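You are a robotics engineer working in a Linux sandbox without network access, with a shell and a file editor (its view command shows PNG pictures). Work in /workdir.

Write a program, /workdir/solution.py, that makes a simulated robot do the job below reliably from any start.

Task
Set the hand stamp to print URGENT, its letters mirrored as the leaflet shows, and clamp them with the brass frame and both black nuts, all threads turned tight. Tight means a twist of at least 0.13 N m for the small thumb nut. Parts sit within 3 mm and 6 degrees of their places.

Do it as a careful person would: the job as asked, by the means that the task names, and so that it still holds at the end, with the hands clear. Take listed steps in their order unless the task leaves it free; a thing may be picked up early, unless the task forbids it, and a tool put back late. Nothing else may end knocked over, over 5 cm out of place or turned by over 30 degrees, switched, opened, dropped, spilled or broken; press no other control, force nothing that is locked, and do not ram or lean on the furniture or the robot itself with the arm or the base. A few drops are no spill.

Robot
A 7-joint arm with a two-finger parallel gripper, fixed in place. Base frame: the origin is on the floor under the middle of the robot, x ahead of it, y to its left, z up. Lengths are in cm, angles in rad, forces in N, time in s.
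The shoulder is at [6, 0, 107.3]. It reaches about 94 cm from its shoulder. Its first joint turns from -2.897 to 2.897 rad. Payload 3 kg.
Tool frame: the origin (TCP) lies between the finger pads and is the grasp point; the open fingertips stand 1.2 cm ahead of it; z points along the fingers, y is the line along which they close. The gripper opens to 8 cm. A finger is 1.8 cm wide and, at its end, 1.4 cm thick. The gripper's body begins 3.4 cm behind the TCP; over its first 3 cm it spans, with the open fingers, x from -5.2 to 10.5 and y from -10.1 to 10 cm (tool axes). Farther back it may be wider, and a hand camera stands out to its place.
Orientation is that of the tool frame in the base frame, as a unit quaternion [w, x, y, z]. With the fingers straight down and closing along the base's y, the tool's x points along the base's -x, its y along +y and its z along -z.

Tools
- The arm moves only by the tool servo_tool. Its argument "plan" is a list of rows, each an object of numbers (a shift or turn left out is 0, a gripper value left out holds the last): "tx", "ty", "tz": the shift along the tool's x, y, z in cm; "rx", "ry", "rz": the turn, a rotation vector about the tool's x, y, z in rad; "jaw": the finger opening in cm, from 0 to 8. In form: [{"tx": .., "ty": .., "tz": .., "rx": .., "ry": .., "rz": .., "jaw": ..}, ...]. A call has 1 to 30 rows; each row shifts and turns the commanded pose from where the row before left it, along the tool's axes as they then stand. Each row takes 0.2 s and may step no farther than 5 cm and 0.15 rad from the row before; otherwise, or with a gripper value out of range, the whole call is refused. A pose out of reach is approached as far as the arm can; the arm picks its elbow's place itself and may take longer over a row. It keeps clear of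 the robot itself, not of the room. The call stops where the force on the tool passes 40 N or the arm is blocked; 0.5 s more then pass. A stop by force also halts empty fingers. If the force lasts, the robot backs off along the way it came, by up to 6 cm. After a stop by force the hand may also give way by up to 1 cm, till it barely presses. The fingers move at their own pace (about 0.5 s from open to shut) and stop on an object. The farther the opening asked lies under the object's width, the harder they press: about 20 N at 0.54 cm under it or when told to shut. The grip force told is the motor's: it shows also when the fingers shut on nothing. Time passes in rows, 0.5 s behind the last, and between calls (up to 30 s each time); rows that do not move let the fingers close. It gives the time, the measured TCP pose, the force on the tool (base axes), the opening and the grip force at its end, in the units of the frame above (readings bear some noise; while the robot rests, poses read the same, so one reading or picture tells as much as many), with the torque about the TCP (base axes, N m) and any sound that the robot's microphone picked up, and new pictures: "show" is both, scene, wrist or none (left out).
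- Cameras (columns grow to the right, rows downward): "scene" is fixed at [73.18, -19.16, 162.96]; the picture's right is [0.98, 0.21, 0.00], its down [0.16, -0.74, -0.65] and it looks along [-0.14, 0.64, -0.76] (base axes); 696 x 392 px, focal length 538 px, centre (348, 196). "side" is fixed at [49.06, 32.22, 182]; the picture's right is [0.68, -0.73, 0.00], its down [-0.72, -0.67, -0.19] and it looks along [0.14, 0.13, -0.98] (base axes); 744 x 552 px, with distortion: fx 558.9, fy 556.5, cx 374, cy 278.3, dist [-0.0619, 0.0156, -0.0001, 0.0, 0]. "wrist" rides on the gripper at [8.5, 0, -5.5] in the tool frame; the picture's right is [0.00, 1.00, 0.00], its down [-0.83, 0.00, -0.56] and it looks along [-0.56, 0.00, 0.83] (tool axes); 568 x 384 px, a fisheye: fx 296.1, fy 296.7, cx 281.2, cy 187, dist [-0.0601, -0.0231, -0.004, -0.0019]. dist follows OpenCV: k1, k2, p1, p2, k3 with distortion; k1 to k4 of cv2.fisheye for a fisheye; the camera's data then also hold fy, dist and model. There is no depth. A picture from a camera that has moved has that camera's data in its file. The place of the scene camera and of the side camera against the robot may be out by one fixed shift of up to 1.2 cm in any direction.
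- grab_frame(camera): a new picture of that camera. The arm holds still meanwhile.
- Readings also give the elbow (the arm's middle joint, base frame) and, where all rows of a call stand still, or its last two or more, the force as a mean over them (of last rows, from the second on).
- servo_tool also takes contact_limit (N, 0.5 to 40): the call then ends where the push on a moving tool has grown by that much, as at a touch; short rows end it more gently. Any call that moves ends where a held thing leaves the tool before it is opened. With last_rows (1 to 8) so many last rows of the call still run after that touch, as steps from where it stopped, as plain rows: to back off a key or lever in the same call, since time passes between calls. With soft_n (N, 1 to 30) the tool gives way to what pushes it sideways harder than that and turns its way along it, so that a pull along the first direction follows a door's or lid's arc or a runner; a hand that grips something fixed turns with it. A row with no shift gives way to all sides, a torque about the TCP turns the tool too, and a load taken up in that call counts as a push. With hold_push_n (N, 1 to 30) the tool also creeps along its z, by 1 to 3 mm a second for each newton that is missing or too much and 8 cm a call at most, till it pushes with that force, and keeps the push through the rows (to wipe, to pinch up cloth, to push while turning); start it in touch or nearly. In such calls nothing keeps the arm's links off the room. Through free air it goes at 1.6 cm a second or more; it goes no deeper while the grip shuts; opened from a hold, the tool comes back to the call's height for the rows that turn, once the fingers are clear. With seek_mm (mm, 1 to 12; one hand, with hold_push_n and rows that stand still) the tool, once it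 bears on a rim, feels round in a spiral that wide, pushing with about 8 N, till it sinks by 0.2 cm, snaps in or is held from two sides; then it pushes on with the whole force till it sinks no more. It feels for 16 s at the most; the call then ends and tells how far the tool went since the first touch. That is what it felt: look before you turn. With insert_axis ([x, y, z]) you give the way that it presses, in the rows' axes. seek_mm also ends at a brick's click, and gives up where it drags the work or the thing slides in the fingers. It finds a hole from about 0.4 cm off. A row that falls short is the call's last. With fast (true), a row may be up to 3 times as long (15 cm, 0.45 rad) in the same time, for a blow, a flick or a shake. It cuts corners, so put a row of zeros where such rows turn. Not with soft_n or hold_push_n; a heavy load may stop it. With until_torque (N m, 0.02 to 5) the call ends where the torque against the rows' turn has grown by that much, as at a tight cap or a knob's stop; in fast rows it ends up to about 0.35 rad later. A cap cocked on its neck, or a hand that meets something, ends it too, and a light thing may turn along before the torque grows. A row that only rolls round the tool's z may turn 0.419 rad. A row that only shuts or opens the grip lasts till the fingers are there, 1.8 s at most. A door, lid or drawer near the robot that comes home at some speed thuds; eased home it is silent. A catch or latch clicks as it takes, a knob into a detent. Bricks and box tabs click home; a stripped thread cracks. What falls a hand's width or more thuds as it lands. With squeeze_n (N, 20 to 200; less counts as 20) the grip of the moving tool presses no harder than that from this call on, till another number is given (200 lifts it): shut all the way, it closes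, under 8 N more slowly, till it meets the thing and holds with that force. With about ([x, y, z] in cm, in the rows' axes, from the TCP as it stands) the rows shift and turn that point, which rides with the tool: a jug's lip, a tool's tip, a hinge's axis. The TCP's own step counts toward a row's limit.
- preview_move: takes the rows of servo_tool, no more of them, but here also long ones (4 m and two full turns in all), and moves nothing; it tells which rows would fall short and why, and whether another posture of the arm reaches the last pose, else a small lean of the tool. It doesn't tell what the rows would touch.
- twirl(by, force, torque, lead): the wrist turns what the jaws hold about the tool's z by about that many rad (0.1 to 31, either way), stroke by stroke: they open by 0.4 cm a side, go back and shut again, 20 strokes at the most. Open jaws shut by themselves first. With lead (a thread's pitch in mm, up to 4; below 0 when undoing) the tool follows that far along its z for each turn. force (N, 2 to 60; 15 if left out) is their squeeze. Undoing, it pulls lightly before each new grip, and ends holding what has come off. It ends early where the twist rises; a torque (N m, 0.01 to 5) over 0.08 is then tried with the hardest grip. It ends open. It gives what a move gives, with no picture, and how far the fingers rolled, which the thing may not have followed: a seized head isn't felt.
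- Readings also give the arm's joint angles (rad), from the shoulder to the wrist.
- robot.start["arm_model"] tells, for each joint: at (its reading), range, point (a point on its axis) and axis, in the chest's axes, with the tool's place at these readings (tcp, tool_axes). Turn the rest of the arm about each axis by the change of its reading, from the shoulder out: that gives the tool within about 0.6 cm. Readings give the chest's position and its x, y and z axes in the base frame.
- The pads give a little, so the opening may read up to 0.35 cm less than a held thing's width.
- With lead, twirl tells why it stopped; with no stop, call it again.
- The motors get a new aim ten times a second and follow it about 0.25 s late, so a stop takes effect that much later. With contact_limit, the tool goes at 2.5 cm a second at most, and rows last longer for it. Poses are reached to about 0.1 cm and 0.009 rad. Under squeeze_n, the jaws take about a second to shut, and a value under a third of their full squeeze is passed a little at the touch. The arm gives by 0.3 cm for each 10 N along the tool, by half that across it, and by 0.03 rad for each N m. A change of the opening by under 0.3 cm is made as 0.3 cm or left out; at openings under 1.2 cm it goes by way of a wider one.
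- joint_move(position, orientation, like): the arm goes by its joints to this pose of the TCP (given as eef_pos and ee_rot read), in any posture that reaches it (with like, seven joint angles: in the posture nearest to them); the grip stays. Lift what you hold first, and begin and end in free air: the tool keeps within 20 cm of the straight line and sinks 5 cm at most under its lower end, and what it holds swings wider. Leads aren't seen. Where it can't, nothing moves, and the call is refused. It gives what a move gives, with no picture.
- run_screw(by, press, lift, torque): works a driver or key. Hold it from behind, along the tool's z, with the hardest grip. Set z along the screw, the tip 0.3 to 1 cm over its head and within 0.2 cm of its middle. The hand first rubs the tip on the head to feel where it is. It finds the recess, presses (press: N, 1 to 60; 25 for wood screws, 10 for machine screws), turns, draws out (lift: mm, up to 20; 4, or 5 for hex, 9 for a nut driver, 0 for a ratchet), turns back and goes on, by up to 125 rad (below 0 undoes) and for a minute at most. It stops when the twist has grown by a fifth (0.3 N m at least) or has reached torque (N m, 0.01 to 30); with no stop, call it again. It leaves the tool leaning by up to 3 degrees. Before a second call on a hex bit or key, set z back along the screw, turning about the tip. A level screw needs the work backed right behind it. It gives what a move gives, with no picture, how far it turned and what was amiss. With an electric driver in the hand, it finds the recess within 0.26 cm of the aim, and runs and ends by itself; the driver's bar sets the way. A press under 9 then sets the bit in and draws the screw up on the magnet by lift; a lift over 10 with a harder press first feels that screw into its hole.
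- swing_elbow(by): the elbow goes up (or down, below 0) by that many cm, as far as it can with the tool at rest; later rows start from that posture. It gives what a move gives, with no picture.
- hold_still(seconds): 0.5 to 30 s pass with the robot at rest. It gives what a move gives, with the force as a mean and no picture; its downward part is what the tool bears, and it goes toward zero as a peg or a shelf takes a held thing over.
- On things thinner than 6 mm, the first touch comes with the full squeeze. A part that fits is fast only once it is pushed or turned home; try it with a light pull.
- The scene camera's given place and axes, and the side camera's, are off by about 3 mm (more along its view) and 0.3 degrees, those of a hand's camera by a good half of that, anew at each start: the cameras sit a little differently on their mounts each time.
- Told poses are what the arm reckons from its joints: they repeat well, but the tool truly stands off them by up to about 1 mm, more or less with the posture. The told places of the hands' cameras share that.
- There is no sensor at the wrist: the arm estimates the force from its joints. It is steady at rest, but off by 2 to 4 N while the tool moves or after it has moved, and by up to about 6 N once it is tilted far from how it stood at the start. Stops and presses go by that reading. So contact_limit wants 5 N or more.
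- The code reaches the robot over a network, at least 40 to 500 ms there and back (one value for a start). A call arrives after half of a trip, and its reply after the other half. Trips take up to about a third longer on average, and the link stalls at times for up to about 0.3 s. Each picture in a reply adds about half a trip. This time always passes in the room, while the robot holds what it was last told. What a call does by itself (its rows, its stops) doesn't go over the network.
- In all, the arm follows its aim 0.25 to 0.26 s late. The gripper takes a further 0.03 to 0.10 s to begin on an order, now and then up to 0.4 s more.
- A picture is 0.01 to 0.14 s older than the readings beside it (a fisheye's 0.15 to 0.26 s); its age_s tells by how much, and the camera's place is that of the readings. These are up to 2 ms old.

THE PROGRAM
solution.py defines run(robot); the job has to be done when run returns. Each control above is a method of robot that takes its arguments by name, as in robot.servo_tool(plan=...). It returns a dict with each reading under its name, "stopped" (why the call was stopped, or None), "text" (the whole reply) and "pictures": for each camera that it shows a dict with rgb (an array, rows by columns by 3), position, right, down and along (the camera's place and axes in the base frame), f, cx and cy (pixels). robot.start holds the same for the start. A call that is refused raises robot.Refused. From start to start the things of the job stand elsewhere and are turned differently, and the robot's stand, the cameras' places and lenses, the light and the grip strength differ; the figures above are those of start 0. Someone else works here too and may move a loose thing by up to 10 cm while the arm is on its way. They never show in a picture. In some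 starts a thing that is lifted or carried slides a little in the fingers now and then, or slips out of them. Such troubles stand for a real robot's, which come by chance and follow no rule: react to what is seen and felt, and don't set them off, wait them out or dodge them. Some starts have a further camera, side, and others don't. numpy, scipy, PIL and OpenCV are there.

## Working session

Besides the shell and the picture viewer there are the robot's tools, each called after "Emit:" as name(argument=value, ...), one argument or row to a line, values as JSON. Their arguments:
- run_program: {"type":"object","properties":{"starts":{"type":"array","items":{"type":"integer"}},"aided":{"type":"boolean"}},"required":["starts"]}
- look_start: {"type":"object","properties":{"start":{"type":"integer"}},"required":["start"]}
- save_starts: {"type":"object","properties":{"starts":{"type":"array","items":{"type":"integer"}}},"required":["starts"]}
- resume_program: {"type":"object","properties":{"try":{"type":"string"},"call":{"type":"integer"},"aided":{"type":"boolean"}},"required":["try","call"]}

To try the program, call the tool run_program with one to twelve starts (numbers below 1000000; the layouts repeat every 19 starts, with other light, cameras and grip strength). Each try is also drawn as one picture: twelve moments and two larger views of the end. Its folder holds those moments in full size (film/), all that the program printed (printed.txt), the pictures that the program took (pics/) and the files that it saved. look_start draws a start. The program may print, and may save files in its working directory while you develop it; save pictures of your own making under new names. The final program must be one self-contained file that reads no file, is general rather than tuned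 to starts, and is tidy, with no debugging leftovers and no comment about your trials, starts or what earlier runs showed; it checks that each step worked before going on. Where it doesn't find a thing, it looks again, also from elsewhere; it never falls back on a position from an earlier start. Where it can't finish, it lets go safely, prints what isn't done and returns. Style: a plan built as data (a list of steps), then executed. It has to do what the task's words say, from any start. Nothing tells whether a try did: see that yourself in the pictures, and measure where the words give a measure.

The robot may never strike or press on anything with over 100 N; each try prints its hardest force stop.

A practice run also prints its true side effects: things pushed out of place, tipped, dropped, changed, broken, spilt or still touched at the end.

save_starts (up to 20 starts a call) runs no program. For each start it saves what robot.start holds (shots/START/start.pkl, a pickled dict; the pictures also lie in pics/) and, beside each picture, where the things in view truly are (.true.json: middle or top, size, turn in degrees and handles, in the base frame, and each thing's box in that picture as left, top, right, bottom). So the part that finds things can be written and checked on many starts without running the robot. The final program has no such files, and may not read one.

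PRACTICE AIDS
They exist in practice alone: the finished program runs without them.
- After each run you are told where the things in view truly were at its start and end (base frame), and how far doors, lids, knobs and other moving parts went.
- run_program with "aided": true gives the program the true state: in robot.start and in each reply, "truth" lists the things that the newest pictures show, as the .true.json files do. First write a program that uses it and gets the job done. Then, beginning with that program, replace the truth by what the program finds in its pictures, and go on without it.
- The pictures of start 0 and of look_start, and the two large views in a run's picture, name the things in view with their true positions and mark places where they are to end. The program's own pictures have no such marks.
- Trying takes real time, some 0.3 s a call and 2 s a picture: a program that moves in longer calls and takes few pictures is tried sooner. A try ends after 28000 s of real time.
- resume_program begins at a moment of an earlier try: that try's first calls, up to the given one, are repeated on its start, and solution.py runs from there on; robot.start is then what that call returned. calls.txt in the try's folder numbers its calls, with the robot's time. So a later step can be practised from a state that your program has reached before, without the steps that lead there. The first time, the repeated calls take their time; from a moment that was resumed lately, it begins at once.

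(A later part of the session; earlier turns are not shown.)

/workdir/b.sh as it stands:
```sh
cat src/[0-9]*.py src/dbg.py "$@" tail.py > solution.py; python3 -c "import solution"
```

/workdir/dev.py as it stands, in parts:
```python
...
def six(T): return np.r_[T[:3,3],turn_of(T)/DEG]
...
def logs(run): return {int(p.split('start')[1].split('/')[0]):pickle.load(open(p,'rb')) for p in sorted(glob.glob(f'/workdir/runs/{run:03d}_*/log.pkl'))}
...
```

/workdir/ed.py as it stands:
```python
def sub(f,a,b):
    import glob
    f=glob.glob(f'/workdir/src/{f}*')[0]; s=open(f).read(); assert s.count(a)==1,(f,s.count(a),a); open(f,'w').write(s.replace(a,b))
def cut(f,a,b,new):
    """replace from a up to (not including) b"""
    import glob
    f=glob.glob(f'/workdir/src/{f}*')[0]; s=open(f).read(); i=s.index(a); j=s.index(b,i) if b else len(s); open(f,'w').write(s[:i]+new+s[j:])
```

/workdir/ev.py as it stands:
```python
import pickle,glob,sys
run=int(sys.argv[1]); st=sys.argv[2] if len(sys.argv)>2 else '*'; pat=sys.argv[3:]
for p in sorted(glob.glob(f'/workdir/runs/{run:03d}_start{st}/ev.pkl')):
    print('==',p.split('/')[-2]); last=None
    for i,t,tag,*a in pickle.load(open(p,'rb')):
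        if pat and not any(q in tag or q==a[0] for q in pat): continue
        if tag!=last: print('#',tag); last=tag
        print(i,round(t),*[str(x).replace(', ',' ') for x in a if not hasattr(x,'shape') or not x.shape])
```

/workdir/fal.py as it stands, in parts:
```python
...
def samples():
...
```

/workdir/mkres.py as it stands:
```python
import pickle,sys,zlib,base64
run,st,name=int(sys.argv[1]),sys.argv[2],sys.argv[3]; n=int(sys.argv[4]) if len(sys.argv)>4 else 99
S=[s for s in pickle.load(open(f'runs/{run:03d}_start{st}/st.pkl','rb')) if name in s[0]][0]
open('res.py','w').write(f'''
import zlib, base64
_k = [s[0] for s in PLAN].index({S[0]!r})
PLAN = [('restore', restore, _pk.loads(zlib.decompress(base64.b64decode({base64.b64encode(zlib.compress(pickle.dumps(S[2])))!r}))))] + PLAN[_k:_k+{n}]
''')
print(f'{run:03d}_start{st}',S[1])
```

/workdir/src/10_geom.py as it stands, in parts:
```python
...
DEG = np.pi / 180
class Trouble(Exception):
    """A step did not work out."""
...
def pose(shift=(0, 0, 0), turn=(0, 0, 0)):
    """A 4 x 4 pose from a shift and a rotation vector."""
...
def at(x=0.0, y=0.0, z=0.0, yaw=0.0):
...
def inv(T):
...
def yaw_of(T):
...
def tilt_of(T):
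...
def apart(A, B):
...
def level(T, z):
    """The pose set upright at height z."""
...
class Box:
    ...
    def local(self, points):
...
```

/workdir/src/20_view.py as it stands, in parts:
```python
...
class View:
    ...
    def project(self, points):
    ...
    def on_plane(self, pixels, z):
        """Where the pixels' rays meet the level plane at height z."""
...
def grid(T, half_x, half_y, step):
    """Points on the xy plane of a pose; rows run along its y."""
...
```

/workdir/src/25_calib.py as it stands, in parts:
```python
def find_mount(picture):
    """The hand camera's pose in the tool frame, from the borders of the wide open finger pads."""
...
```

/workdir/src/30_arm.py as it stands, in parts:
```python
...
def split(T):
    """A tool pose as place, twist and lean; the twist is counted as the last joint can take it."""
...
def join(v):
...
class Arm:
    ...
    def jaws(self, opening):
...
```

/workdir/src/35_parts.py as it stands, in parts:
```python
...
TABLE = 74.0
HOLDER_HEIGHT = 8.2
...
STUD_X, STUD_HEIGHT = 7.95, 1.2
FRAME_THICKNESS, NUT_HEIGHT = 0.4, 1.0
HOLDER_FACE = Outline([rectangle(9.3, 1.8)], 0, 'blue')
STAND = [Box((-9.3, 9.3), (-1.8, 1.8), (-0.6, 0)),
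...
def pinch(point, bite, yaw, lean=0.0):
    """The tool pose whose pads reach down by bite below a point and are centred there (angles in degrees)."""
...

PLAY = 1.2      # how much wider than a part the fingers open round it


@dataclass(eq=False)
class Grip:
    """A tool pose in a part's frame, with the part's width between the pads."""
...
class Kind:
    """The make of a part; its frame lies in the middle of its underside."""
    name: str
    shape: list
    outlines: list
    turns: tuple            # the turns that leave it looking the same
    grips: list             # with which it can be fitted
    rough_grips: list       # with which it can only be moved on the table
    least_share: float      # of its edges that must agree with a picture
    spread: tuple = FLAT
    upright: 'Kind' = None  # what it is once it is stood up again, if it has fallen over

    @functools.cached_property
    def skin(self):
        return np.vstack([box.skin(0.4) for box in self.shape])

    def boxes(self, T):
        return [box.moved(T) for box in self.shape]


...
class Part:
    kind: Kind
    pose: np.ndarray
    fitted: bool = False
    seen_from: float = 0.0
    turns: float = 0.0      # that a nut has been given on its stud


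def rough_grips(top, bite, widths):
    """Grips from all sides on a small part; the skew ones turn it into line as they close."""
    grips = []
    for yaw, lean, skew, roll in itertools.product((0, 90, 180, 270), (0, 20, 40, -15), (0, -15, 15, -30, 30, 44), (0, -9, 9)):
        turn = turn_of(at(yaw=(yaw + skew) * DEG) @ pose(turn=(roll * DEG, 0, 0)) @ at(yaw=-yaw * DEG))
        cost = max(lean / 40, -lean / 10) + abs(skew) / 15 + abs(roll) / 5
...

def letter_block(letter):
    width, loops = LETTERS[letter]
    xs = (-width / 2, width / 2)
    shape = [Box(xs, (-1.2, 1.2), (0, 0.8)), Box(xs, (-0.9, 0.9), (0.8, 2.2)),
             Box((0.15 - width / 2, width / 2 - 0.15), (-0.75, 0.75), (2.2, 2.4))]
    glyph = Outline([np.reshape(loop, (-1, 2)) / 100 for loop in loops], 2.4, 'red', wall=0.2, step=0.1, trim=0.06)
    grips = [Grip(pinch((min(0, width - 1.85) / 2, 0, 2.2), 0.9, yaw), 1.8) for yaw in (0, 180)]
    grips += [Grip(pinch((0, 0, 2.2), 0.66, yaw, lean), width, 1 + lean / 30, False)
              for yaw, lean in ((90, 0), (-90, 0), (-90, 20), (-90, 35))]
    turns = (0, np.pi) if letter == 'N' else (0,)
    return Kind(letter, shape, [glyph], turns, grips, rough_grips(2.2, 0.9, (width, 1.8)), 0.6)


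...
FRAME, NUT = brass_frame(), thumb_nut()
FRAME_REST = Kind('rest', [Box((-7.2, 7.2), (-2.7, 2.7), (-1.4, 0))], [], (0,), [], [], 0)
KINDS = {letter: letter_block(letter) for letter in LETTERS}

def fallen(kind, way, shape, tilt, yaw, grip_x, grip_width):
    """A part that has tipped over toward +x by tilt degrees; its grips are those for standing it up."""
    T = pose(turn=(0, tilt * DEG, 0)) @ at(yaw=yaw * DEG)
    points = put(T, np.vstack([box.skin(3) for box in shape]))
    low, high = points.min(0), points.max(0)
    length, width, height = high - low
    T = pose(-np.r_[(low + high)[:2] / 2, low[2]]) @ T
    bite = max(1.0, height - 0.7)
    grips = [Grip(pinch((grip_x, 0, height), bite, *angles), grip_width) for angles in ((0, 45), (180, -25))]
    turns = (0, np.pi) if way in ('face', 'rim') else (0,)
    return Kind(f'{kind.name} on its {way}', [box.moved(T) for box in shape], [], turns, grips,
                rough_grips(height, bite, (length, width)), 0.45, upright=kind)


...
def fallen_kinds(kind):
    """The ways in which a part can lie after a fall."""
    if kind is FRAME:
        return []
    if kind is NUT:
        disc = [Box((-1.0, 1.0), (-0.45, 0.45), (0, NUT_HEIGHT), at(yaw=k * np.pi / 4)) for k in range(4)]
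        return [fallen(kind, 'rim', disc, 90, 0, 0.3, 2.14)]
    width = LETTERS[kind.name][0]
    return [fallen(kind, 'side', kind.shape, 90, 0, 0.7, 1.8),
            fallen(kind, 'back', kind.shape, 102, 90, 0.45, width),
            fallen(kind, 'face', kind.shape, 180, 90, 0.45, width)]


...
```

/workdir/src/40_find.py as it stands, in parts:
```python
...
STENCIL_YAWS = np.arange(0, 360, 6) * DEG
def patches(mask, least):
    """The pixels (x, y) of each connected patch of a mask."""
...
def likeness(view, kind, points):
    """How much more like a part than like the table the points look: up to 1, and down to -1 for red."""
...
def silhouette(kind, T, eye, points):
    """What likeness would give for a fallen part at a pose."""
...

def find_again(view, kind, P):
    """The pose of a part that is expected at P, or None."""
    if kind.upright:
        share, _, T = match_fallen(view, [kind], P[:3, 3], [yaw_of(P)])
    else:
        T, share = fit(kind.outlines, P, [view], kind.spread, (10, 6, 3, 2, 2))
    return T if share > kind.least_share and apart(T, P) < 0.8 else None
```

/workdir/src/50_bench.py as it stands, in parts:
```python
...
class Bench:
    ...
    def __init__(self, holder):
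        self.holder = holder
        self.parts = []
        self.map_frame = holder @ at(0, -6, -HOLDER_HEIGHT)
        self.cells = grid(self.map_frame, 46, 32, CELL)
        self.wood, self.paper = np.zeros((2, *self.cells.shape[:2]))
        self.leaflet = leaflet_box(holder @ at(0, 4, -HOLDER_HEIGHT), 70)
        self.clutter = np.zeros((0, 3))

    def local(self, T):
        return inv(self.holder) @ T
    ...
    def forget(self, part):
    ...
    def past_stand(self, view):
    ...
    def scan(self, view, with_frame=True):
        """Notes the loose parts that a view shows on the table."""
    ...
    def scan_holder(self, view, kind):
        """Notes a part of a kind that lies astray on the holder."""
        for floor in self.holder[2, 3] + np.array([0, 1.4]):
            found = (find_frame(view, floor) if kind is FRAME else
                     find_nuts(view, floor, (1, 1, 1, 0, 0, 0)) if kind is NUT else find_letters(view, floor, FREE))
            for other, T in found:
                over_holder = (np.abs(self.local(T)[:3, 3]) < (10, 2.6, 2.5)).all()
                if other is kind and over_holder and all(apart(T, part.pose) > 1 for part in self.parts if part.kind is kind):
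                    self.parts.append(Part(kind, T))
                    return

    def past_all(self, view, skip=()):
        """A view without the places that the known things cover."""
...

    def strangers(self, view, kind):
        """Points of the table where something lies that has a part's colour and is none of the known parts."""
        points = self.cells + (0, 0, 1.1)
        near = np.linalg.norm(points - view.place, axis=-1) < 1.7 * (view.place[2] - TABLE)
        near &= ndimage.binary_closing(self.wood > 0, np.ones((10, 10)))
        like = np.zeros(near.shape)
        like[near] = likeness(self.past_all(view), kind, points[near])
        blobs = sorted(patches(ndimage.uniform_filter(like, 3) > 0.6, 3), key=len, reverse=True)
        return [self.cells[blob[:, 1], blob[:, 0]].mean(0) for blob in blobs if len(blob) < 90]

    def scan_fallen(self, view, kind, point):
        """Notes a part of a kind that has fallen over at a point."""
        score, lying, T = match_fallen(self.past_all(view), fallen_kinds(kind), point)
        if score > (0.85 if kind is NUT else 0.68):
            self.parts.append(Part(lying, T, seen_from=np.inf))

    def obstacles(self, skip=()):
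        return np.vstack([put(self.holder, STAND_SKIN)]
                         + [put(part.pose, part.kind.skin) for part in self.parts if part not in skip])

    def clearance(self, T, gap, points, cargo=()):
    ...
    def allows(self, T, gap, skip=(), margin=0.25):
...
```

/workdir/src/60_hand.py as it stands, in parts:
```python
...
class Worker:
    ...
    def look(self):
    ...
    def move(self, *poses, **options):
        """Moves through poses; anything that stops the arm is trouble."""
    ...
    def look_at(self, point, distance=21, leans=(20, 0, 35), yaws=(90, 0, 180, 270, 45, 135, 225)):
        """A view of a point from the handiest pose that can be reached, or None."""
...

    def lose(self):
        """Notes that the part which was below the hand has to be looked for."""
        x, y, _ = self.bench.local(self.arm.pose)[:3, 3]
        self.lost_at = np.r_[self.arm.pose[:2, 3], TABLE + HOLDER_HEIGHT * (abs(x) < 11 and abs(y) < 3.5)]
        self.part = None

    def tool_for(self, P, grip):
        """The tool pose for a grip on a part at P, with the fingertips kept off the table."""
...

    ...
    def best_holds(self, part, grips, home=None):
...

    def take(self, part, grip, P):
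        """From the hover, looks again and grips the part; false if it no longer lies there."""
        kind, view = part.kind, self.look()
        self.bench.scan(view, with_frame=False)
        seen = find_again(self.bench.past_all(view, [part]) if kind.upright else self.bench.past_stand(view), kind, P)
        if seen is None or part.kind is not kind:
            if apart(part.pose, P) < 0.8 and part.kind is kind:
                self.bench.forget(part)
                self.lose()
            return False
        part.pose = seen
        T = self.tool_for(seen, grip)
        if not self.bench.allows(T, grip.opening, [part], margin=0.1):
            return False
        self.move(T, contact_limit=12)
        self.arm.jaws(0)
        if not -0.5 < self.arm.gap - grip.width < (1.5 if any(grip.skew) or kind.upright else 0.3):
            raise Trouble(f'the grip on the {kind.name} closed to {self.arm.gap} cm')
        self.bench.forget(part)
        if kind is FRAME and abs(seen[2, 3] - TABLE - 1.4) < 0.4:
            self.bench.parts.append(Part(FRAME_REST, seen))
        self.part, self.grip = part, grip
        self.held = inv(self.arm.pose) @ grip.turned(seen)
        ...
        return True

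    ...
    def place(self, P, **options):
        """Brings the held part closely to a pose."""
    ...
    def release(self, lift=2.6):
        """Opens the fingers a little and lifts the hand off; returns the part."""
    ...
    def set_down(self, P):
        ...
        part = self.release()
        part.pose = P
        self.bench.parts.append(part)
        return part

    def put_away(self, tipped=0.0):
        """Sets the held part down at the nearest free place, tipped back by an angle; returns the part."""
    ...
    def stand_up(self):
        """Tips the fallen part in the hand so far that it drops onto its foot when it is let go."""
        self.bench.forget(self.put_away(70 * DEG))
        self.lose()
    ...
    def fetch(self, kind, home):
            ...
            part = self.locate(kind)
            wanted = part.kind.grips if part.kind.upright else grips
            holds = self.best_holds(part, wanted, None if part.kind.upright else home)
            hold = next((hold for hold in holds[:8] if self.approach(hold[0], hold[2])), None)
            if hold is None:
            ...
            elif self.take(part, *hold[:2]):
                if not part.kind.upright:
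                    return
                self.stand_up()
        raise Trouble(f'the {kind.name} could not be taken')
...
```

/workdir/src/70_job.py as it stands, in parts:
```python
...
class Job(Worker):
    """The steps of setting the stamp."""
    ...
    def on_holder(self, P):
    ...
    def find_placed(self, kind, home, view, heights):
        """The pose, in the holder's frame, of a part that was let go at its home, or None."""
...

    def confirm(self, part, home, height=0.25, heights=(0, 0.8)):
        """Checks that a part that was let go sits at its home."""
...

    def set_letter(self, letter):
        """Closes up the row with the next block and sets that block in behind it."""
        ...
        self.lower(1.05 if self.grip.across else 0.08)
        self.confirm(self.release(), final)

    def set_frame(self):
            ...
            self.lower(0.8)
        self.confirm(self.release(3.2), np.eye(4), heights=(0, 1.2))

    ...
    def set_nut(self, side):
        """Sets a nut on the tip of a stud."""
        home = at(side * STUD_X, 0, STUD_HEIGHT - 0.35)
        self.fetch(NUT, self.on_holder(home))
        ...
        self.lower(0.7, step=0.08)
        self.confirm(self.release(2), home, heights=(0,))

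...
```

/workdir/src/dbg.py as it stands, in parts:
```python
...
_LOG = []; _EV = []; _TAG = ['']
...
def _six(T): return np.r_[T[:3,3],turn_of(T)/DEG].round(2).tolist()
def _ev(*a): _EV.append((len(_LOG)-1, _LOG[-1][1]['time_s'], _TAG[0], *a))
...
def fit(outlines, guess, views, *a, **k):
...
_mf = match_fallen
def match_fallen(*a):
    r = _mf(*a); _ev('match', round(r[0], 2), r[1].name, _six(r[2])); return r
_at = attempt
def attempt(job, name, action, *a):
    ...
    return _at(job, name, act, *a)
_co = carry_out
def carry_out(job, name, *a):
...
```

Emit:
resume_program(
  try="029_start22",
  call=464,
  aided=true,
)

```text
start 22: the program ran to its end; ended at 1023 s after 175 calls; force stops 0; side effects: none; picture: runs/030_start22/film.png
truly, at the start (base frame, cm): letter u block middle [41.9, 26.9, 75.2], turned -97.0 degrees; letter r block middle [48.6, 46.9, 75.2], turned -99.0 degrees; letter g block middle [80.9, 29.7, 75.2], turned 158.0 degrees; letter e block middle [54.9, 33.2, 75.2], turned 152.0 degrees; letter n block middle [51.1, 52.4, 75.2], turned 58.0 degrees; letter t block middle [31.9, 36.2, 75.2], turned 139.0 degrees; brass frame middle [64.2, 19.1, 75.6], turned -74.0 degrees; small thumb nut middle [45.9, 34.1, 74.5], turned 104.0 degrees; small thumb nut middle [56.6, 13.8, 74.5], turned 113.0 degrees; red tape gun middle [33.6, 59.6, 76.9], turned 55.0 degrees; letter f block middle [40.9, 34.8, 75.2], turned -39.0 degrees; white carton right bottom flap middle [10.6, 68.6, 74.4], turned to -0.0 degrees (shut 90.0, open 0.0); white carton back bottom flap middle [7.9, 70.8, 75.1], turned to 0.0 degrees (shut 90.0, open 0.0)
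truly, at the end (base frame, cm): letter u block middle [69.0, 36.5, 82.6], turned -44.0 degrees; letter r block middle [67.7, 37.7, 82.6], turned -44.0 degrees; letter g block middle [66.5, 39.0, 82.6], turned -45.0 degrees; letter e block middle [65.2, 40.2, 82.6], turned -45.0 degrees; letter n block middle [64.0, 41.5, 82.6], turned 135.0 degrees; letter t block middle [62.7, 42.8, 82.6], turned -45.0 degrees; brass frame middle [65.9, 39.6, 82.4], turned -45.0 degrees; small thumb nut middle [47.5, 48.1, 75.0], turned 27.0 degrees; small thumb nut middle [71.5, 33.9, 83.1], turned 179.0 degrees; stamp holder middle [65.8, 39.6, 79.5], turned -45.0 degrees; frame rest middle [64.1, 19.1, 74.7], turned -74.0 degrees; sender label middle [88.7, 16.9, 80.5], turned 45.0 degrees; letter c block middle [50.3, 36.0, 75.2], turned -49.0 degrees; stamp leaflet middle [80.0, 62.7, 87.3], turned -42.0 degrees; green seal middle [92.4, 12.5, 80.6], turned -45.0 degrees; sticker feeder middle [94.7, 14.8, 77.2], turned -45.0 degrees
truly, parts that move: white carton right bottom flap turns from 90 (shut) to 0 (open) degrees: -0 at the start, -0 to -0 on the way, -0 at the end; white carton back bottom flap turns from 90 (shut) to 0 (open) degrees: 0 at the start, 0 to 0 on the way, 0 at the end; kraft envelope blank left flap turns from 180 (shut) to 0 (open) degrees: 21.1 at the start, 21.1 to 21.1 on the way, 21.1 at the end; kraft envelope blank bottom flap turns from 180 (shut) to 0 (open) degrees: 29.5 at the start, 29.5 to 29.5 on the way, 29.5 at the end; white carton right wall turns from 90 (shut) to 0 (open) degrees: 2 at the start, 2 to 2 on the way, 2 at the end
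the nut has not caught its thread
[([71.5, 33.9, 83.1], 179.0, 180)]
The stamp is set to URGENT and clamped.
t 1022.5 calls 175 cpu 3
```

```bash
cd /workdir && python3 - <<'E'
from ed import *
sub('35',"    turns: float = 0.0      # that a nut has been given on its stud\n","    turns: float = 0.0      # that a nut has been given on its stud\n    upside_down: bool = False   # a nut looks the same either way up, but has its thread at one end only\n\n    @property\n    def tipping_grips(self):\n        \"\"\"The grips for turning the part toward upright; none if it is upright.\"\"\"\n        return self.kind.grips if self.kind.upright else NUT_TIPPING if self.upside_down else []\n")
sub('35',"def fallen(kind, way, shape, tilt, yaw, grip_x, grip_width):\n    \"\"\"A part that has tipped over toward +x by tilt degrees; its grips are those for standing it up.\"\"\"",
 "def fallen(kind, way, shape, tilt, yaw, grip_x, grip_width):\n    \"\"\"A part that has tipped over toward +x by tilt degrees; its grips are those for standing it up.\"\"\"")
sub('35',"    grips = [Grip(pinch((grip_x, 0, height), bite, *angles), grip_width) for angles in ((0, 45), (180, -25))]\n    turns = (0, np.pi) if way in ('face', 'rim') else (0,)\n",
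 "    grips = tipping_grips((grip_x, 0, height), bite, grip_width)\n    turns = (0, np.pi) if way == 'face' else (0,)\n")
sub('35',"def letter_block(letter):","def tipping_grips(point, bite, width):\n    \"\"\"Grips from which the hand can tip a part by TIPPING so that its +x side comes up.\"\"\"\n    return [Grip(pinch(point, bite, yaw, lean), width) for yaw, lean in ((0, 45), (180, -25))]\n\n\ndef letter_block(letter):")
sub('35',"PLAY = 1.2      # how much wider than a part the fingers open round it\n","PLAY = 1.2      # how much wider than a part the fingers open round it\nTIPPING = 70 * DEG\n")
sub('35',"FRAME_REST = Kind(","NUT_TIPPING = tipping_grips((0.25, 0, NUT_HEIGHT), 0.7, 2.14)\nFRAME_REST = Kind(")
sub('60',"self.put_away(70 * DEG)","self.put_away(TIPPING)")
sub('60',"""            wanted = part.kind.grips if part.kind.upright else grips
            holds = self.best_holds(part, wanted, None if part.kind.upright else home)
""","""            wanted = part.tipping_grips or grips
            holds = self.best_holds(part, wanted, home if wanted is grips else None)
""")
sub('60',"                if not part.kind.upright:\n                    return\n","                if wanted is grips:\n                    return\n")
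sub('60',"        part.pose = P\n        self.bench.parts.append(part)\n        return part","        part.pose, self.bench.heading = P, yaw_of(P)\n        self.bench.parts.append(part)\n        return part")
sub('50',"        self.clutter = np.zeros((0, 3))\n","        self.clutter = np.zeros((0, 3))\n        self.heading = 0.0      # of the part that was last set down\n")
cut('50',"    def strangers","    def obstacles",'''    def strangers(self, view, kind):
        """Points of the table where an unknown thing lies that looks somewhat like a fallen part of a kind."""
        view, points = self.past_all(view), self.cells + (0, 0, 1.1)
        near = np.linalg.norm(points - view.place, axis=-1) < 1.7 * (view.place[2] - TABLE)
        near &= ndimage.binary_closing(self.wood > 0, np.ones((10, 10)))
        like = np.zeros(near.shape)
        like[near] = likeness(view, kind, points[near])
        blobs = [blob for blob in patches(ndimage.uniform_filter(like, 3) > 0.6, 3) if len(blob) < 90]
        matches = [match_fallen(view, fallen_kinds(kind), self.cells[blob[:, 1], blob[:, 0]].mean(0), STENCIL_YAWS[::3])
                   for blob in sorted(blobs, key=len, reverse=True)[:12]]
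        return [T[:3, 3] for score, _, T in sorted(matches, key=lambda match: -match[0]) if score > 0.5]

    def scan_fallen(self, view, kind, point):
        """Notes a part of a kind that has fallen over at a point; a nut's top is taken to face as it was set down."""
        yaws = self.heading + STENCIL_YAWS[:30] - np.pi / 2 if kind is NUT else STENCIL_YAWS
        score, lying, T = match_fallen(self.past_all(view), fallen_kinds(kind), point, yaws)
        if score > (0.85 if kind is NUT else 0.68):
            self.parts.append(Part(lying, T, seen_from=np.inf))

''')
sub('50',"""                    self.parts.append(Part(kind, T))
                    return
""","""                    if kind is NUT:
                        T = level(T, min(self.holder[2, 3] + np.array(NUT_LEVELS), key=lambda z: abs(z - T[2, 3])))
                    self.parts.append(Part(kind, T))
                    return
""")
sub('35',"HOLDER_FACE = ","NUT_LEVELS = (FRAME_THICKNESS, STUD_HEIGHT - 0.35, 1.6)     # on the frame, a stud's tip or the letters\nHOLDER_FACE = ")
cut('40','def match_fallen','def find_again','''def match_fallen(view, kinds, point, yaws):
    """How well, by which way of lying and in which pose a fallen part explains what is seen over a point."""
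    middle = point + (0, 0, 1.1)
    facing = Rotation.align_vectors([view.place - middle], [(0, 0, 1)])[0].as_rotvec()
    points = grid(pose(middle, facing), 3.0, 3.0, 0.1)
    image = cv2.GaussianBlur(likeness(view, kinds[0].upright, points), (0, 0), 0.8)
    matches = []
    for kind, yaw in itertools.product(kinds, yaws):
        stencil = cv2.GaussianBlur(silhouette(kind, at(*point, yaw), view.place, points[8:-8, 8:-8]), (0, 0), 0.8)
        _, score, _, (col, row) = cv2.minMaxLoc(cv2.matchTemplate(image, stencil, cv2.TM_CCOEFF_NORMED))
        matches.append((score, kind, yaw, points[row + 22, col + 22]))
    score, kind, yaw, seen = max(matches, key=lambda match: match[0])
    return score, kind, at(*view.on_plane(view.project(seen), middle[2])[:2], point[2], yaw)


''')
sub('40',"    facing = Rotation.align_vectors([view.place - middle], [(0, 0, 1)])[0].as_rotvec()\n    points = grid(pose(middle, facing), 3.0, 3.0, 0.1)\n",
 "    x, y, z = view.place - middle\n    points = grid(at(*middle, np.arctan2(y, x)) @ pose(turn=(0, np.arctan2(np.hypot(x, y), z), 0)), 3.0, 3.0, 0.1)\n")
cut('70',"    def confirm(","    def set_letter",'''    def confirm(self, part, home, heights):
        """Checks that a part that was let go sits at its home; it is first looked for at these heights over it."""
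        P = self.find_placed(part.kind, home, self.look(), heights)
        if P is None and (view := self.look_at(self.on_holder(home)[:3, 3], 15)):
            P = self.find_placed(part.kind, home, view, heights)
        if P is None:
            self.lost_at = self.on_holder(home)[:3, 3]
            raise Trouble(f'the {part.kind.name} is not at its place')
        miss = inv(home) @ P
        part.fitted = abs(miss[2, 3]) < 0.28 and abs(miss[1, 3]) < 0.3 and tilt_of(miss) < 7 * DEG
        part.upside_down = part.kind is NUT and miss[2, 3] < -0.28
        part.pose = self.on_holder(level(P, FRAME_THICKNESS) if part.upside_down else P)
        self.bench.parts.append(part)
        if part.upside_down:
            raise Trouble('the nut slides down its stud, so it is upside down')
        if not part.fitted:
            raise Trouble(f'the {part.kind.name} has not dropped into place')

''')
sub('70',"self.confirm(self.release(), final)","self.confirm(self.release(), final, (0, 0.8))")
sub('70',"np.eye(4), heights=(0, 1.2))","np.eye(4), (0, 1.2))")
sub('70',"home, heights=(0,))","home, (0, -0.45))")
sub('70',"home = at(side * STUD_X, 0, STUD_HEIGHT - 0.35)","home = at(side * STUD_X, 0, NUT_LEVELS[1])")
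sub('dbg',"def match_fallen(*a):\n    r = _mf(*a); _ev(","def match_fallen(*a):\n    r = _mf(*a)\n    if r[0] > 0.4 or len(a[3]) != 20: _ev(")
sub('dbg',"_six(r[2])); return r","_six(r[2]))\n    return r")
sub('dbg',"_co = carry_out","""_tw = Job.twist_borne
def _t(self, stroke):
    r = _tw(self, stroke); _ev('twist', None if r is None else round(float(r), 2), [q['finger_gap'] for _, q in _LOG[-10:-1]], _LOG[-2][1]['grasp_force']); return r
Job.twist_borne = _t
_co = carry_out""")
E
sed -i 's/sc,ly,T=match_fallen(v,kind,p)/p[2]=TABLE; sc,ly,T=match_fallen(v,fallen_kinds(kind),p,STENCIL_YAWS)/' t.py 2>/dev/null
cat > t.py <<'E'
from fal import *
import time,collections
S=samples(); res=collections.defaultdict(list); cnt=collections.Counter()
for s,i,v,th in S:
    nut='nut' in th['name']; k=(s,th['name'][:9],th['tilt']); cnt[k]+=1
    if th['tilt']<20 : continue
    kind=NUT if nut else KINDS[th['name'][7].upper()]
    c=np.array(th['centre']); p=np.r_[c[:2]+np.random.uniform(-.4,.4,2),TABLE]
    sc,ly,T=match_fallen(v,fallen_kinds(kind),p,STENCIL_YAWS)
    res[k].append(f"{ly.name.split()[-1]} {sc:.2f} d{np.linalg.norm(T[:2,3]-c[:2]):.2f} y{(yaw_of(T)/DEG-th['yaw'])%360:.0f}")
for k in res: print(k,' | '.join(res[k][:6]))
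L=logs(29)[22]; m=find_mount(logs(28)[22][0][1]['pictures']['wrist'])
for i in (43,82):
    r=match_fallen(view(L[i][1],m),fallen_kinds(KINDS['R'])[2:],np.array([54.85,22.56,74]),[126*DEG]); print(r[0],six(r[2]))
E
python3 t.py
```

```text
(22, 'letter r ', 180) face 0.95 d0.09 y268 | face 0.96 d0.07 y268 | face 0.93 d0.04 y274 | face 0.94 d0.07 y274 | face 0.93 d0.29 y268 | face 0.95 d0.02 y268
(22, 'letter t ', 90) side 0.87 d0.06 y177 | side 0.86 d0.05 y177 | side 0.89 d0.08 y177 | side 0.61 d0.33 y345
(22, 'small thu', 180) rim 0.88 d0.05 y11 | rim 0.90 d0.09 y35 | rim 0.97 d0.21 y125 | rim 0.98 d0.28 y5
(22, 'small thu', 90) rim 0.96 d0.14 y93 | rim 0.96 d0.07 y93 | rim 0.97 d0.09 y93 | rim 0.95 d0.18 y99
(24, 'letter g ', 63) back 0.84 d0.35 y88 | back 0.84 d0.43 y94 | side 0.76 d0.71 y268 | side 0.76 d0.74 y262 | side 0.67 d0.94 y262 | back 0.83 d0.62 y88
(24, 'letter n ', 102) back 0.93 d0.10 y93 | back 0.94 d0.07 y93 | back 0.63 d0.57 y75 | back 0.95 d0.14 y91 | back 0.86 d0.14 y91 | back 0.96 d0.08 y91
(24, 'letter g ', 66) back 0.84 d0.25 y87 | back 0.83 d0.48 y87 | side 0.68 d0.84 y261
(27, 'letter r ', 102) back 0.90 d0.20 y273 | back 0.93 d0.16 y273 | back 0.92 d0.14 y273 | back 0.91 d0.21 y273 | back 0.89 d0.19 y273 | back 0.91 d0.21 y267
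(27, 'letter n ', 90) side 0.88 d0.22 y358 | side 0.91 d0.20 y4 | side 0.80 d0.24 y4 | side 0.84 d0.23 y358 | side 0.92 d0.12 y358 | side 0.76 d0.67 y352
(27, 'letter t ', 90) back 0.11 d1.52 y118 | side 0.15 d1.66 y346
(27, 'small thu', 90) rim 0.96 d0.18 y87 | rim 0.98 d0.13 y93 | rim 0.91 d0.07 y285 | rim 0.97 d0.13 y87 | rim 0.95 d0.24 y93 | rim 0.96 d0.06 y81
(31, 'letter n ', 180) face 0.96 d0.04 y92 | face 0.96 d0.04 y86 | face 0.96 d0.08 y86 | face 0.87 d0.22 y86
(31, 'small thu', 90) rim 0.95 d0.12 y260 | rim 0.89 d0.30 y278 | rim 0.94 d0.11 y278
0.29057204723358154 [  55.270   20.420   74.000    0.000    0.000  126.000]
0.8234893679618835 [  54.725   22.735   74.000    0.000    0.000  126.000]
```

```bash
cd /workdir && python3 - <<'E'
from ed import *
cut('40','\n\ndef find_again',None,'\n\n')
cut('60',"    def take(","        if kind is FRAME and abs",'''    def take(self, part, grip, P):
        """From the hover, looks again and grips the part; false if it no longer lies there."""
        kind, view, seen = part.kind, self.look(), P
        self.bench.scan(view, with_frame=False)
        if kind.outlines:
            seen, share = fit(kind.outlines, P, [self.bench.past_stand(view)], kind.spread, (10, 6, 3, 2, 2))
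            if share < kind.least_share or apart(seen, P) > 0.8:
                if apart(part.pose, P) < 0.8:
                    self.lose(part)
                return False
        if part.kind is not kind:
            return False
        part.pose = seen
        T = self.tool_for(seen, grip)
        if not self.bench.allows(T, grip.opening, [part], margin=0.1):
            return False
        self.lose(part)
        self.move(T, contact_limit=12)
        self.arm.jaws(0)
        if not -0.5 < self.arm.gap - grip.width < (1.5 if any(grip.skew) or kind.upright else 0.3):
            raise Trouble(f'the grip on the {kind.name} closed to {self.arm.gap} cm')
''')
cut('60',"    def lose(self):","    def tool_for",'''    def lose(self, part):
        """Notes that a part is no longer known to lie anywhere, and that it would be looked for below the hand."""
        x, y, _ = self.bench.local(self.arm.pose)[:3, 3]
        self.lost_at = np.r_[self.arm.pose[:2, 3], TABLE + HOLDER_HEIGHT * (abs(x) < 11 and abs(y) < 3.5)]
        self.bench.forget(part)
        self.part = None

''')
sub('60',"        self.bench.forget(self.put_away(TIPPING))\n        self.lose()\n","        self.lose(self.put_away(TIPPING))\n")
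sub('60',"            self.lose()\n            self.survey","            self.lose(self.part)\n            self.survey")
sub('35',"rough_grips(height, bite, (length, width)), 0.45, upright=kind)","rough_grips(height, bite, (length, width)), upright=kind)")
sub('35',"    least_share: float      # of","    least_share: float = 0.4    # of")
sub('35',"[], (0,), [], [], 0)","[], (0,), [], [])")
E
python3 mkres.py 29 22 "set on the right nut"; sh b.sh res.py
```

```text
029_start22 301
```

Emit:
resume_program(
  try="029_start22",
  call=446,
  aided=true,
)

```text
start 22: the program ran to its end; ended at 1582 s after 652 calls; force stops 0; side effects: none; picture: runs/031_start22/film.png
truly, at the start (base frame, cm): letter u block middle [41.9, 26.9, 75.2], turned -97.0 degrees; letter r block middle [48.6, 46.9, 75.2], turned -99.0 degrees; letter g block middle [80.9, 29.7, 75.2], turned 158.0 degrees; letter e block middle [54.9, 33.2, 75.2], turned 152.0 degrees; letter n block middle [51.1, 52.4, 75.2], turned 58.0 degrees; letter t block middle [31.9, 36.2, 75.2], turned 139.0 degrees; brass frame middle [64.2, 19.1, 75.6], turned -74.0 degrees; small thumb nut middle [45.9, 34.1, 74.5], turned 104.0 degrees; small thumb nut middle [56.6, 13.8, 74.5], turned 113.0 degrees; red tape gun middle [33.6, 59.6, 76.9], turned 55.0 degrees; letter f block middle [40.9, 34.8, 75.2], turned -39.0 degrees; white carton right bottom flap middle [10.6, 68.6, 74.4], turned to -0.0 degrees (shut 90.0, open 0.0); white carton back bottom flap middle [7.9, 70.8, 75.1], turned to 0.0 degrees (shut 90.0, open 0.0)
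truly, at the end (base frame, cm): letter u block middle [68.9, 36.5, 82.6], turned -45.0 degrees; letter r block middle [67.7, 37.7, 82.6], turned -45.0 degrees; letter g block middle [66.4, 39.0, 82.6], turned -45.0 degrees; letter e block middle [65.2, 40.2, 82.6], turned -45.0 degrees; letter n block middle [63.9, 41.5, 82.6], turned 134.0 degrees; letter t block middle [62.7, 42.8, 82.6], turned -45.0 degrees; brass frame middle [65.8, 39.6, 82.4], turned -45.0 degrees; small thumb nut middle [71.4, 33.9, 83.1], turned 47.0 degrees; small thumb nut middle [60.2, 45.3, 83.1], turned 24.0 degrees; stamp holder middle [65.8, 39.6, 79.5], turned -45.0 degrees; letter c block middle [50.3, 36.0, 75.2], turned -49.0 degrees; stamp leaflet middle [80.0, 62.7, 87.3], turned -42.0 degrees; letter f block middle [40.9, 34.8, 75.2], turned -39.0 degrees; frame rest middle [64.1, 19.1, 74.7], turned -74.0 degrees; red tape gun middle [33.6, 59.6, 76.9], turned 55.0 degrees; sender label middle [88.7, 16.9, 80.5], turned 45.0 degrees
truly, parts that move: white carton right bottom flap turns from 90 (shut) to 0 (open) degrees: -0 at the start, -0 to -0 on the way, -0 at the end; white carton back bottom flap turns from 90 (shut) to 0 (open) degrees: 0 at the start, 0 to 0 on the way, 0 at the end; kraft envelope blank left flap turns from 180 (shut) to 0 (open) degrees: 21.1 at the start, 21.1 to 21.1 on the way, 21.1 at the end; kraft envelope blank bottom flap turns from 180 (shut) to 0 (open) degrees: 29.5 at the start, 29.5 to 29.5 on the way, 29.5 at the end; white carton right wall turns from 90 (shut) to 0 (open) degrees: 2 at the start, 2 to 2 on the way, 2 at the end; white carton right top flap turns from 90 (shut) to 0 (open) degrees: -0 at the start, -0 to -0 on the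 way, -0 at the end; white carton back top flap turns from 90 (shut) to 0 (open) degrees: 0 at the start, 0 to 0 on the way, 0 at the end
set on the right nut: the nut slides down its stud, so it is upside down
The nut stands still in the hardest grip and bears about 0.40 N m.
The nut stands still in the hardest grip and bears about 0.38 N m.
inspect the stamp: the nut is not seen at its place
inspect the stamp: the nut is not seen at its place
inspect the stamp: the nut is not seen at its place
inspect the stamp: the nut is not seen at its place
inspect the stamp: the nut is not seen at its place
Not done: inspect the stamp
t 1581.9 calls 347 cpu 37
```

```bash
cd /workdir && python3 ev.py 31 22 | grep -v -E "refit_holder|fit_held" | cut -c1-150 | head -85
```

```text
== 031_start22
# set on the right nut
1 758 take nut grip x-0.0 yaw0 lean-0 skew0 [-2.24 -23.43 -8.2 0.0 0.0 0.05]
2 759 take [-0.0 -0.04 0.0 0.0 0.0 0.0] 0.71
8 772 follow_frame [0.13 0.07 0.0 0.0 0.0 0.03] 0.88
13 780 release [7.91 0.0 0.63 0.3 0.16 0.02] [-0.1 -0.5 1.7]
16 784 find_placed [-0.02 -0.0 -0.54 0.0 0.0 -0.0] 0.54
16 784 find_placed [0.02 -0.0 -0.13 0.0 0.0 -0.0] 0.54
16 784 TROUBLE the nut slides down its stud so it is upside down
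18 788 take nut grip x0.5 yaw0 lean45 skew0 [7.93 -0.0 0.4 0.0 0.0 -15.0]
19 789 take [-0.03 -0.0 0.0 0.0 0.0 0.0] 0.71
23 796 set_down [-0.0 -15.0 -7.19 -0.0 -70.0 -0.0]
27 806 release [0.04 -15.13 -7.12 -0.16 -69.66 0.11] [0.6 0.1 2.6]
29 809 search nut [-1.5 -15.1 -8.2]
31 813 match 0.5 nut on its rim [37.75 24.82 74.0 0.0 0.0 54.0]
31 813 match 0.55 nut on its rim [42.98 19.34 74.0 0.0 0.0 72.0]
31 813 match 0.97 nut on its rim [54.56 29.42 74.0 0.0 0.0 144.0]
33 816 match 0.98 nut on its rim [54.56 29.52 74.0 0.0 0.0 -45.02]
33 816 shift nut on its rim
34 820 take nut on its rim grip x-0.0 yaw0 lean-0 skew0 [-0.87 -15.07 -8.2 0.0 0.0 -0.0]
39 828 set_down [-3.0 -15.0 -8.2 0.0 0.0 -0.0]
43 834 release [-3.05 -15.1 -8.11 -0.15 0.06 0.0] [-1.5 -1.1 2.3]
46 841 take nut on its rim grip x0.5 yaw0 lean45 skew0 [-3.0 -15.0 -8.2 0.0 0.0 -0.0]
51 848 set_down [-3.0 -15.0 -7.73 -0.0 -70.0 -0.0]
55 858 release [-3.03 -15.05 -7.65 -0.12 -69.93 0.0] [-1.4 -2.6 1.8]
59 869 take nut grip x0.0 yaw-180 lean-0 skew0 [-19.31 -6.77 -8.2 0.0 0.0 0.02]
60 870 take [0.18 -0.15 0.0 0.0 0.0 0.0] 0.0
60 870 search nut [-19.3 -6.8 -8.2]
62 874 match 0.96 nut on its rim [47.5 48.07 74.0 0.0 0.0 126.0]
62 874 match 0.65 nut on its rim [41.3 63.97 74.0 0.0 0.0 144.0]
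62 874 match 0.54 nut on its rim [37.15 25.8 74.0 0.0 0.0 36.0]
64 877 match 0.98 nut on its rim [47.44 48.14 74.0 0.0 0.0 -63.02]
64 877 shift nut on its rim
65 881 take nut on its rim grip x0.0 yaw-180 lean-0 skew0 [-19.07 -6.94 -8.2 0.0 0.0 -18.0]
70 889 set_down [-15.0 -11.0 -8.2 0.0 0.0 -60.0]
74 896 release [-15.11 -11.1 -8.12 -0.09 -0.25 -59.87] [0.1 -2.3 3.9]
77 902 take nut on its rim grip x0.5 yaw-180 lean-25 skew0 [-15.0 -11.0 -8.2 0.0 0.0 -60.0]
82 910 set_down [-15.0 -11.0 -7.73 -18.3 -68.31 -26.14]
86 920 release [-15.12 -11.12 -7.69 -18.42 -68.24 -26.12] [1.2 -0.8 0.0]
88 924 search nut [-16.7 -10.2 -8.2]
90 927 match 0.75 nut on its rim [59.89 67.76 74.0 0.0 0.0 36.0]
90 927 match 0.8 nut on its rim [46.88 43.85 74.0 0.0 0.0 36.0]
90 927 match 0.7 nut on its rim [28.4 33.69 74.0 0.0 0.0 162.0]
91 932 take nut grip x0.0 yaw-180 lean-0 skew0 [-16.44 -10.39 -8.2 0.0 0.0 0.02]
92 933 take [0.02 -0.06 0.0 0.0 0.0 0.0] 0.61
98 948 follow_frame [-0.01 0.03 0.0 0.0 0.0 0.04] 0.75
103 956 release [7.96 -0.08 0.82 0.31 0.11 -0.02] [-0.2 0.4 4.4]
106 960 find_placed [-0.04 -0.08 -0.05 0.0 0.0 0.0] 0.61
106 960 find_placed [-0.08 -0.08 0.36 0.0 0.0 0.0] 0.64
# tighten the right nut
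108 962 follow_frame [0.05 -0.0 0.0 0.0 0.0 -0.18] 0.82
145 1099 twist 0.35 [2.05 2.05 2.05 2.05 2.05 2.08 2.11 2.11 2.08] 38.4
166 1127 twist 0.4 [2.08 2.08 2.05 2.05 2.05 2.08 2.11 2.11 2.08] 37.9
187 1156 twist 0.44 [2.11 2.08 2.05 2.05 2.05 2.08 2.11 2.11 2.08] 37.7
189 1158 find_placed [-0.04 -0.01 0.0 0.0 0.0 0.0] 0.39
189 1158 find_placed [-0.04 -0.01 -0.37 0.0 0.0 0.0] 0.32
# set on the left nut
189 1158 search nut [-16.5 -10.6 -8.2]
191 1163 match 0.75 nut on its rim [60.16 67.32 74.0 0.0 0.0 18.0]
191 1163 match 0.71 nut on its rim [28.41 33.61 74.0 0.0 0.0 162.0]
193 1170 match 0.61 nut on its rim [61.05 67.41 74.0 -0.0 -0.0 -129.02]
195 1175 match 0.21 nut on its rim [27.3 33.43 74.0 -0.0 -0.0 -141.02]
195 1175 search nut [-15.0 -6.0 -8.2]
197 1179 match 0.55 nut on its rim [32.21 31.25 74.0 0.0 0.0 72.0]
197 1179 match 0.74 nut on its rim [52.45 31.54 74.0 0.0 0.0 126.0]
197 1179 preview no [52.38 31.69 75.48 68.88 166.3 -0.0]
197 1179 preview no [52.38 31.69 75.48 68.88 166.3 -0.0]
197 1179 preview no [52.38 31.69 75.48 68.88 166.3 -0.0]
197 1179 preview no [52.38 31.69 75.48 68.88 166.3 -0.0]
197 1179 preview no [52.38 31.69 75.48 68.88 166.3 -0.0]
197 1179 preview no [52.38 31.69 75.48 -166.3 68.88 0.0]
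197 1179 preview no [52.38 31.69 75.48 -166.3 68.88 0.0]
197 1179 preview no [52.38 31.69 75.48 -166.3 68.88 0.0]
197 1179 preview no [52.38 31.69 75.48 -166.3 68.88 0.0]
197 1179 preview no [52.38 31.69 75.48 -166.3 68.88 0.0]
197 1179 preview no [52.38 31.69 75.48 -155.88 90.0 0.0]
197 1179 preview no [52.38 31.69 75.48 -155.88 90.0 0.0]
197 1179 preview no [52.38 31.69 75.48 -155.88 90.0 0.0]
197 1179 preview no [52.38 31.69 75.48 -155.88 90.0 0.0]
197 1179 preview no [52.38 31.69 75.48 -155.88 90.0 0.0]
197 1179 preview no [52.38 31.69 75.48 90.0 155.88 -0.0]
197 1179 preview no [52.38 31.69 75.48 90.0 155.88 -0.0]
197 1179 preview no [52.38 31.69 75.48 90.0 155.88 -0.0]
197 1179 preview no [52.38 31.69 75.48 90.0 155.88 -0.0]
197 1179 preview no [52.38 31.69 75.48 90.0 155.88 -0.0]
```

```bash
cd /workdir && python3 ev.py 31 22 left inspect | grep -v -E "refit_holder|fit_held|preview no" | cut -c1-150 | tail -32; cat > t.py <<'E'
from dev import *
L=logs(31)[22]
print(L[0][1].keys())
for i in (189,191,193,195,197,198,199,200,201,202):
    r=L[i][1]; print(i,r['eef_pos'],[l for l in r['text'].split('\n') if 'joint a' in l or 'elbow' in l])
E
python3 t.py; grep -c preview runs/031_start22/calls.txt
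```

```text
335 1568 TROUBLE the nut is not seen at its place
338 1572 follow_frame [-0.01 0.01 0.0 0.0 0.0 0.05] 0.66
338 1572 inspect [-0.03 -0.05 0.0 0.0 0.0 0.28] 1.0
338 1572 inspect [-0.05 -0.03 0.0 0.0 0.0 -0.22] 1.0
338 1572 inspect [-0.03 -0.04 0.0 0.0 0.0 -0.05] 0.99
338 1572 inspect [-0.04 -0.02 0.0 0.0 0.0 -0.02] 1.0
338 1572 inspect [-0.05 -0.02 0.0 0.0 0.0 -0.47] 1.0
338 1572 inspect [-0.08 -0.0 0.0 0.0 0.0 -0.32] 1.0
338 1572 inspect [0.11 -0.0 0.32 0.0 -0.17 -0.02] 0.56
338 1572 inspect [0.02 -0.05 0.0 0.0 0.0 0.0] 0.32
338 1572 inspect [0.0 0.0 0.0 0.0 0.0 0.0] 0.0
338 1572 TROUBLE the nut is not seen at its place
341 1576 follow_frame [0.02 0.01 0.0 0.0 0.0 -0.02] 0.63
341 1576 inspect [-0.05 -0.04 0.0 0.0 0.0 -1.07] 1.0
341 1576 inspect [-0.06 -0.03 0.0 0.0 0.0 -0.01] 1.0
341 1576 inspect [-0.04 -0.03 0.0 0.0 0.0 -0.29] 1.0
341 1576 inspect [-0.04 -0.02 0.0 0.0 0.0 -0.28] 1.0
341 1576 inspect [-0.09 -0.03 0.0 0.0 0.0 -0.01] 1.0
341 1576 inspect [-0.08 -0.0 0.0 0.0 0.0 -0.34] 1.0
341 1576 inspect [0.08 0.01 0.21 -0.01 -0.17 0.04] 0.52
341 1576 inspect [0.01 -0.03 0.0 0.0 0.0 -0.0] 0.18
341 1576 TROUBLE the nut is not seen at its place
344 1579 follow_frame [0.03 -0.0 0.0 0.0 0.0 0.04] 0.65
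344 1579 inspect [-0.05 -0.04 0.0 0.0 0.0 -0.43] 1.0
344 1579 inspect [-0.06 -0.02 0.0 0.0 0.0 0.17] 1.0
344 1579 inspect [-0.05 -0.02 0.0 0.0 0.0 0.1] 1.0
344 1579 inspect [-0.05 -0.02 0.0 0.0 0.0 -0.25] 1.0
344 1579 inspect [-0.1 -0.03 0.0 0.0 0.0 -0.08] 0.98
344 1579 inspect [-0.09 0.01 0.0 0.0 0.0 -0.66] 1.0
344 1579 inspect [0.09 -0.0 0.28 -0.0 -0.2 -0.04] 0.55
344 1579 inspect [-0.01 -0.02 0.0 0.0 0.0 0.0] 0.18
344 1579 TROUBLE the nut is not seen at its place
dict_keys(['stopped', 'text', 'time_s', 'eef_pos', 'ee_rot', 'ft_force', 'mean force', 'ft_torque', 'finger_gap', 'grasp_force', 'joint angles', 'elbow', "joints allow a turn about the tool's z of", 'chest position', 'chest axes', 'truth', 'pictures', 'arm_model'])
189 [71.49, 33.95, 86.05] ['joint angles: [0.508, 0.836, -0.038, 1.354, 0.03, 0.955, -1.192]', 'elbow: [31.5, 13.8, 122.39]']
191 [46.83, 50.01, 86.86] ['joint angles: [1.012, 0.696, -0.091, 1.548, -0.159, 1.187, -0.548]', 'elbow: [20.72, 22.11, 126.31]']
193 [56.0, 62.98, 80.92] ['joint angles: [0.62, 1.065, 0.387, 1.265, -0.639, 0.571, -2.669]', 'elbow: [29.71, 20.7, 115.9]']
195 [24.19, 29.42, 80.87] ['joint angles: [2.133, 0.553, -1.206, 2.934, -0.862, -0.557, -1.986]', 'elbow: [2.28, 20.29, 132.6]']
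197 [46.78, 41.62, 86.98] ['joint angles: [1.194, 0.681, -0.604, 1.728, -2.417, -0.574, -0.581]', 'elbow: [19.61, 21.7, 127.6]']
198 [52.38, 31.62, 78.93] ['joint angles: [0.45, 0.649, -0.026, 1.941, -2.265, -0.213, -1.18]', 'elbow: [29.21, 11.01, 127.5]']
199 [52.4, 31.6, 78.92] ['joint angles: [0.449, 0.649, -0.026, 1.941, -2.265, -0.215, -1.18]', 'elbow: [29.2, 10.89, 127.51]']
200 [52.45, 31.59, 75.77] ['joint angles: [0.344, 0.723, 0.086, 1.922, -2.288, -0.14, -1.21]', 'elbow: [31.18, 9.8, 125.6]']
201 [52.45, 31.6, 75.76] ['joint angles: [0.344, 0.723, 0.086, 1.922, -2.288, -0.14, -1.21]', 'elbow: [31.18, 9.8, 125.6]']
202 [52.45, 31.6, 75.76] ['joint angles: [0.344, 0.723, 0.086, 1.922, -2.288, -0.14, -1.21]', 'elbow: [31.18, 9.8, 125.6]']
392
```

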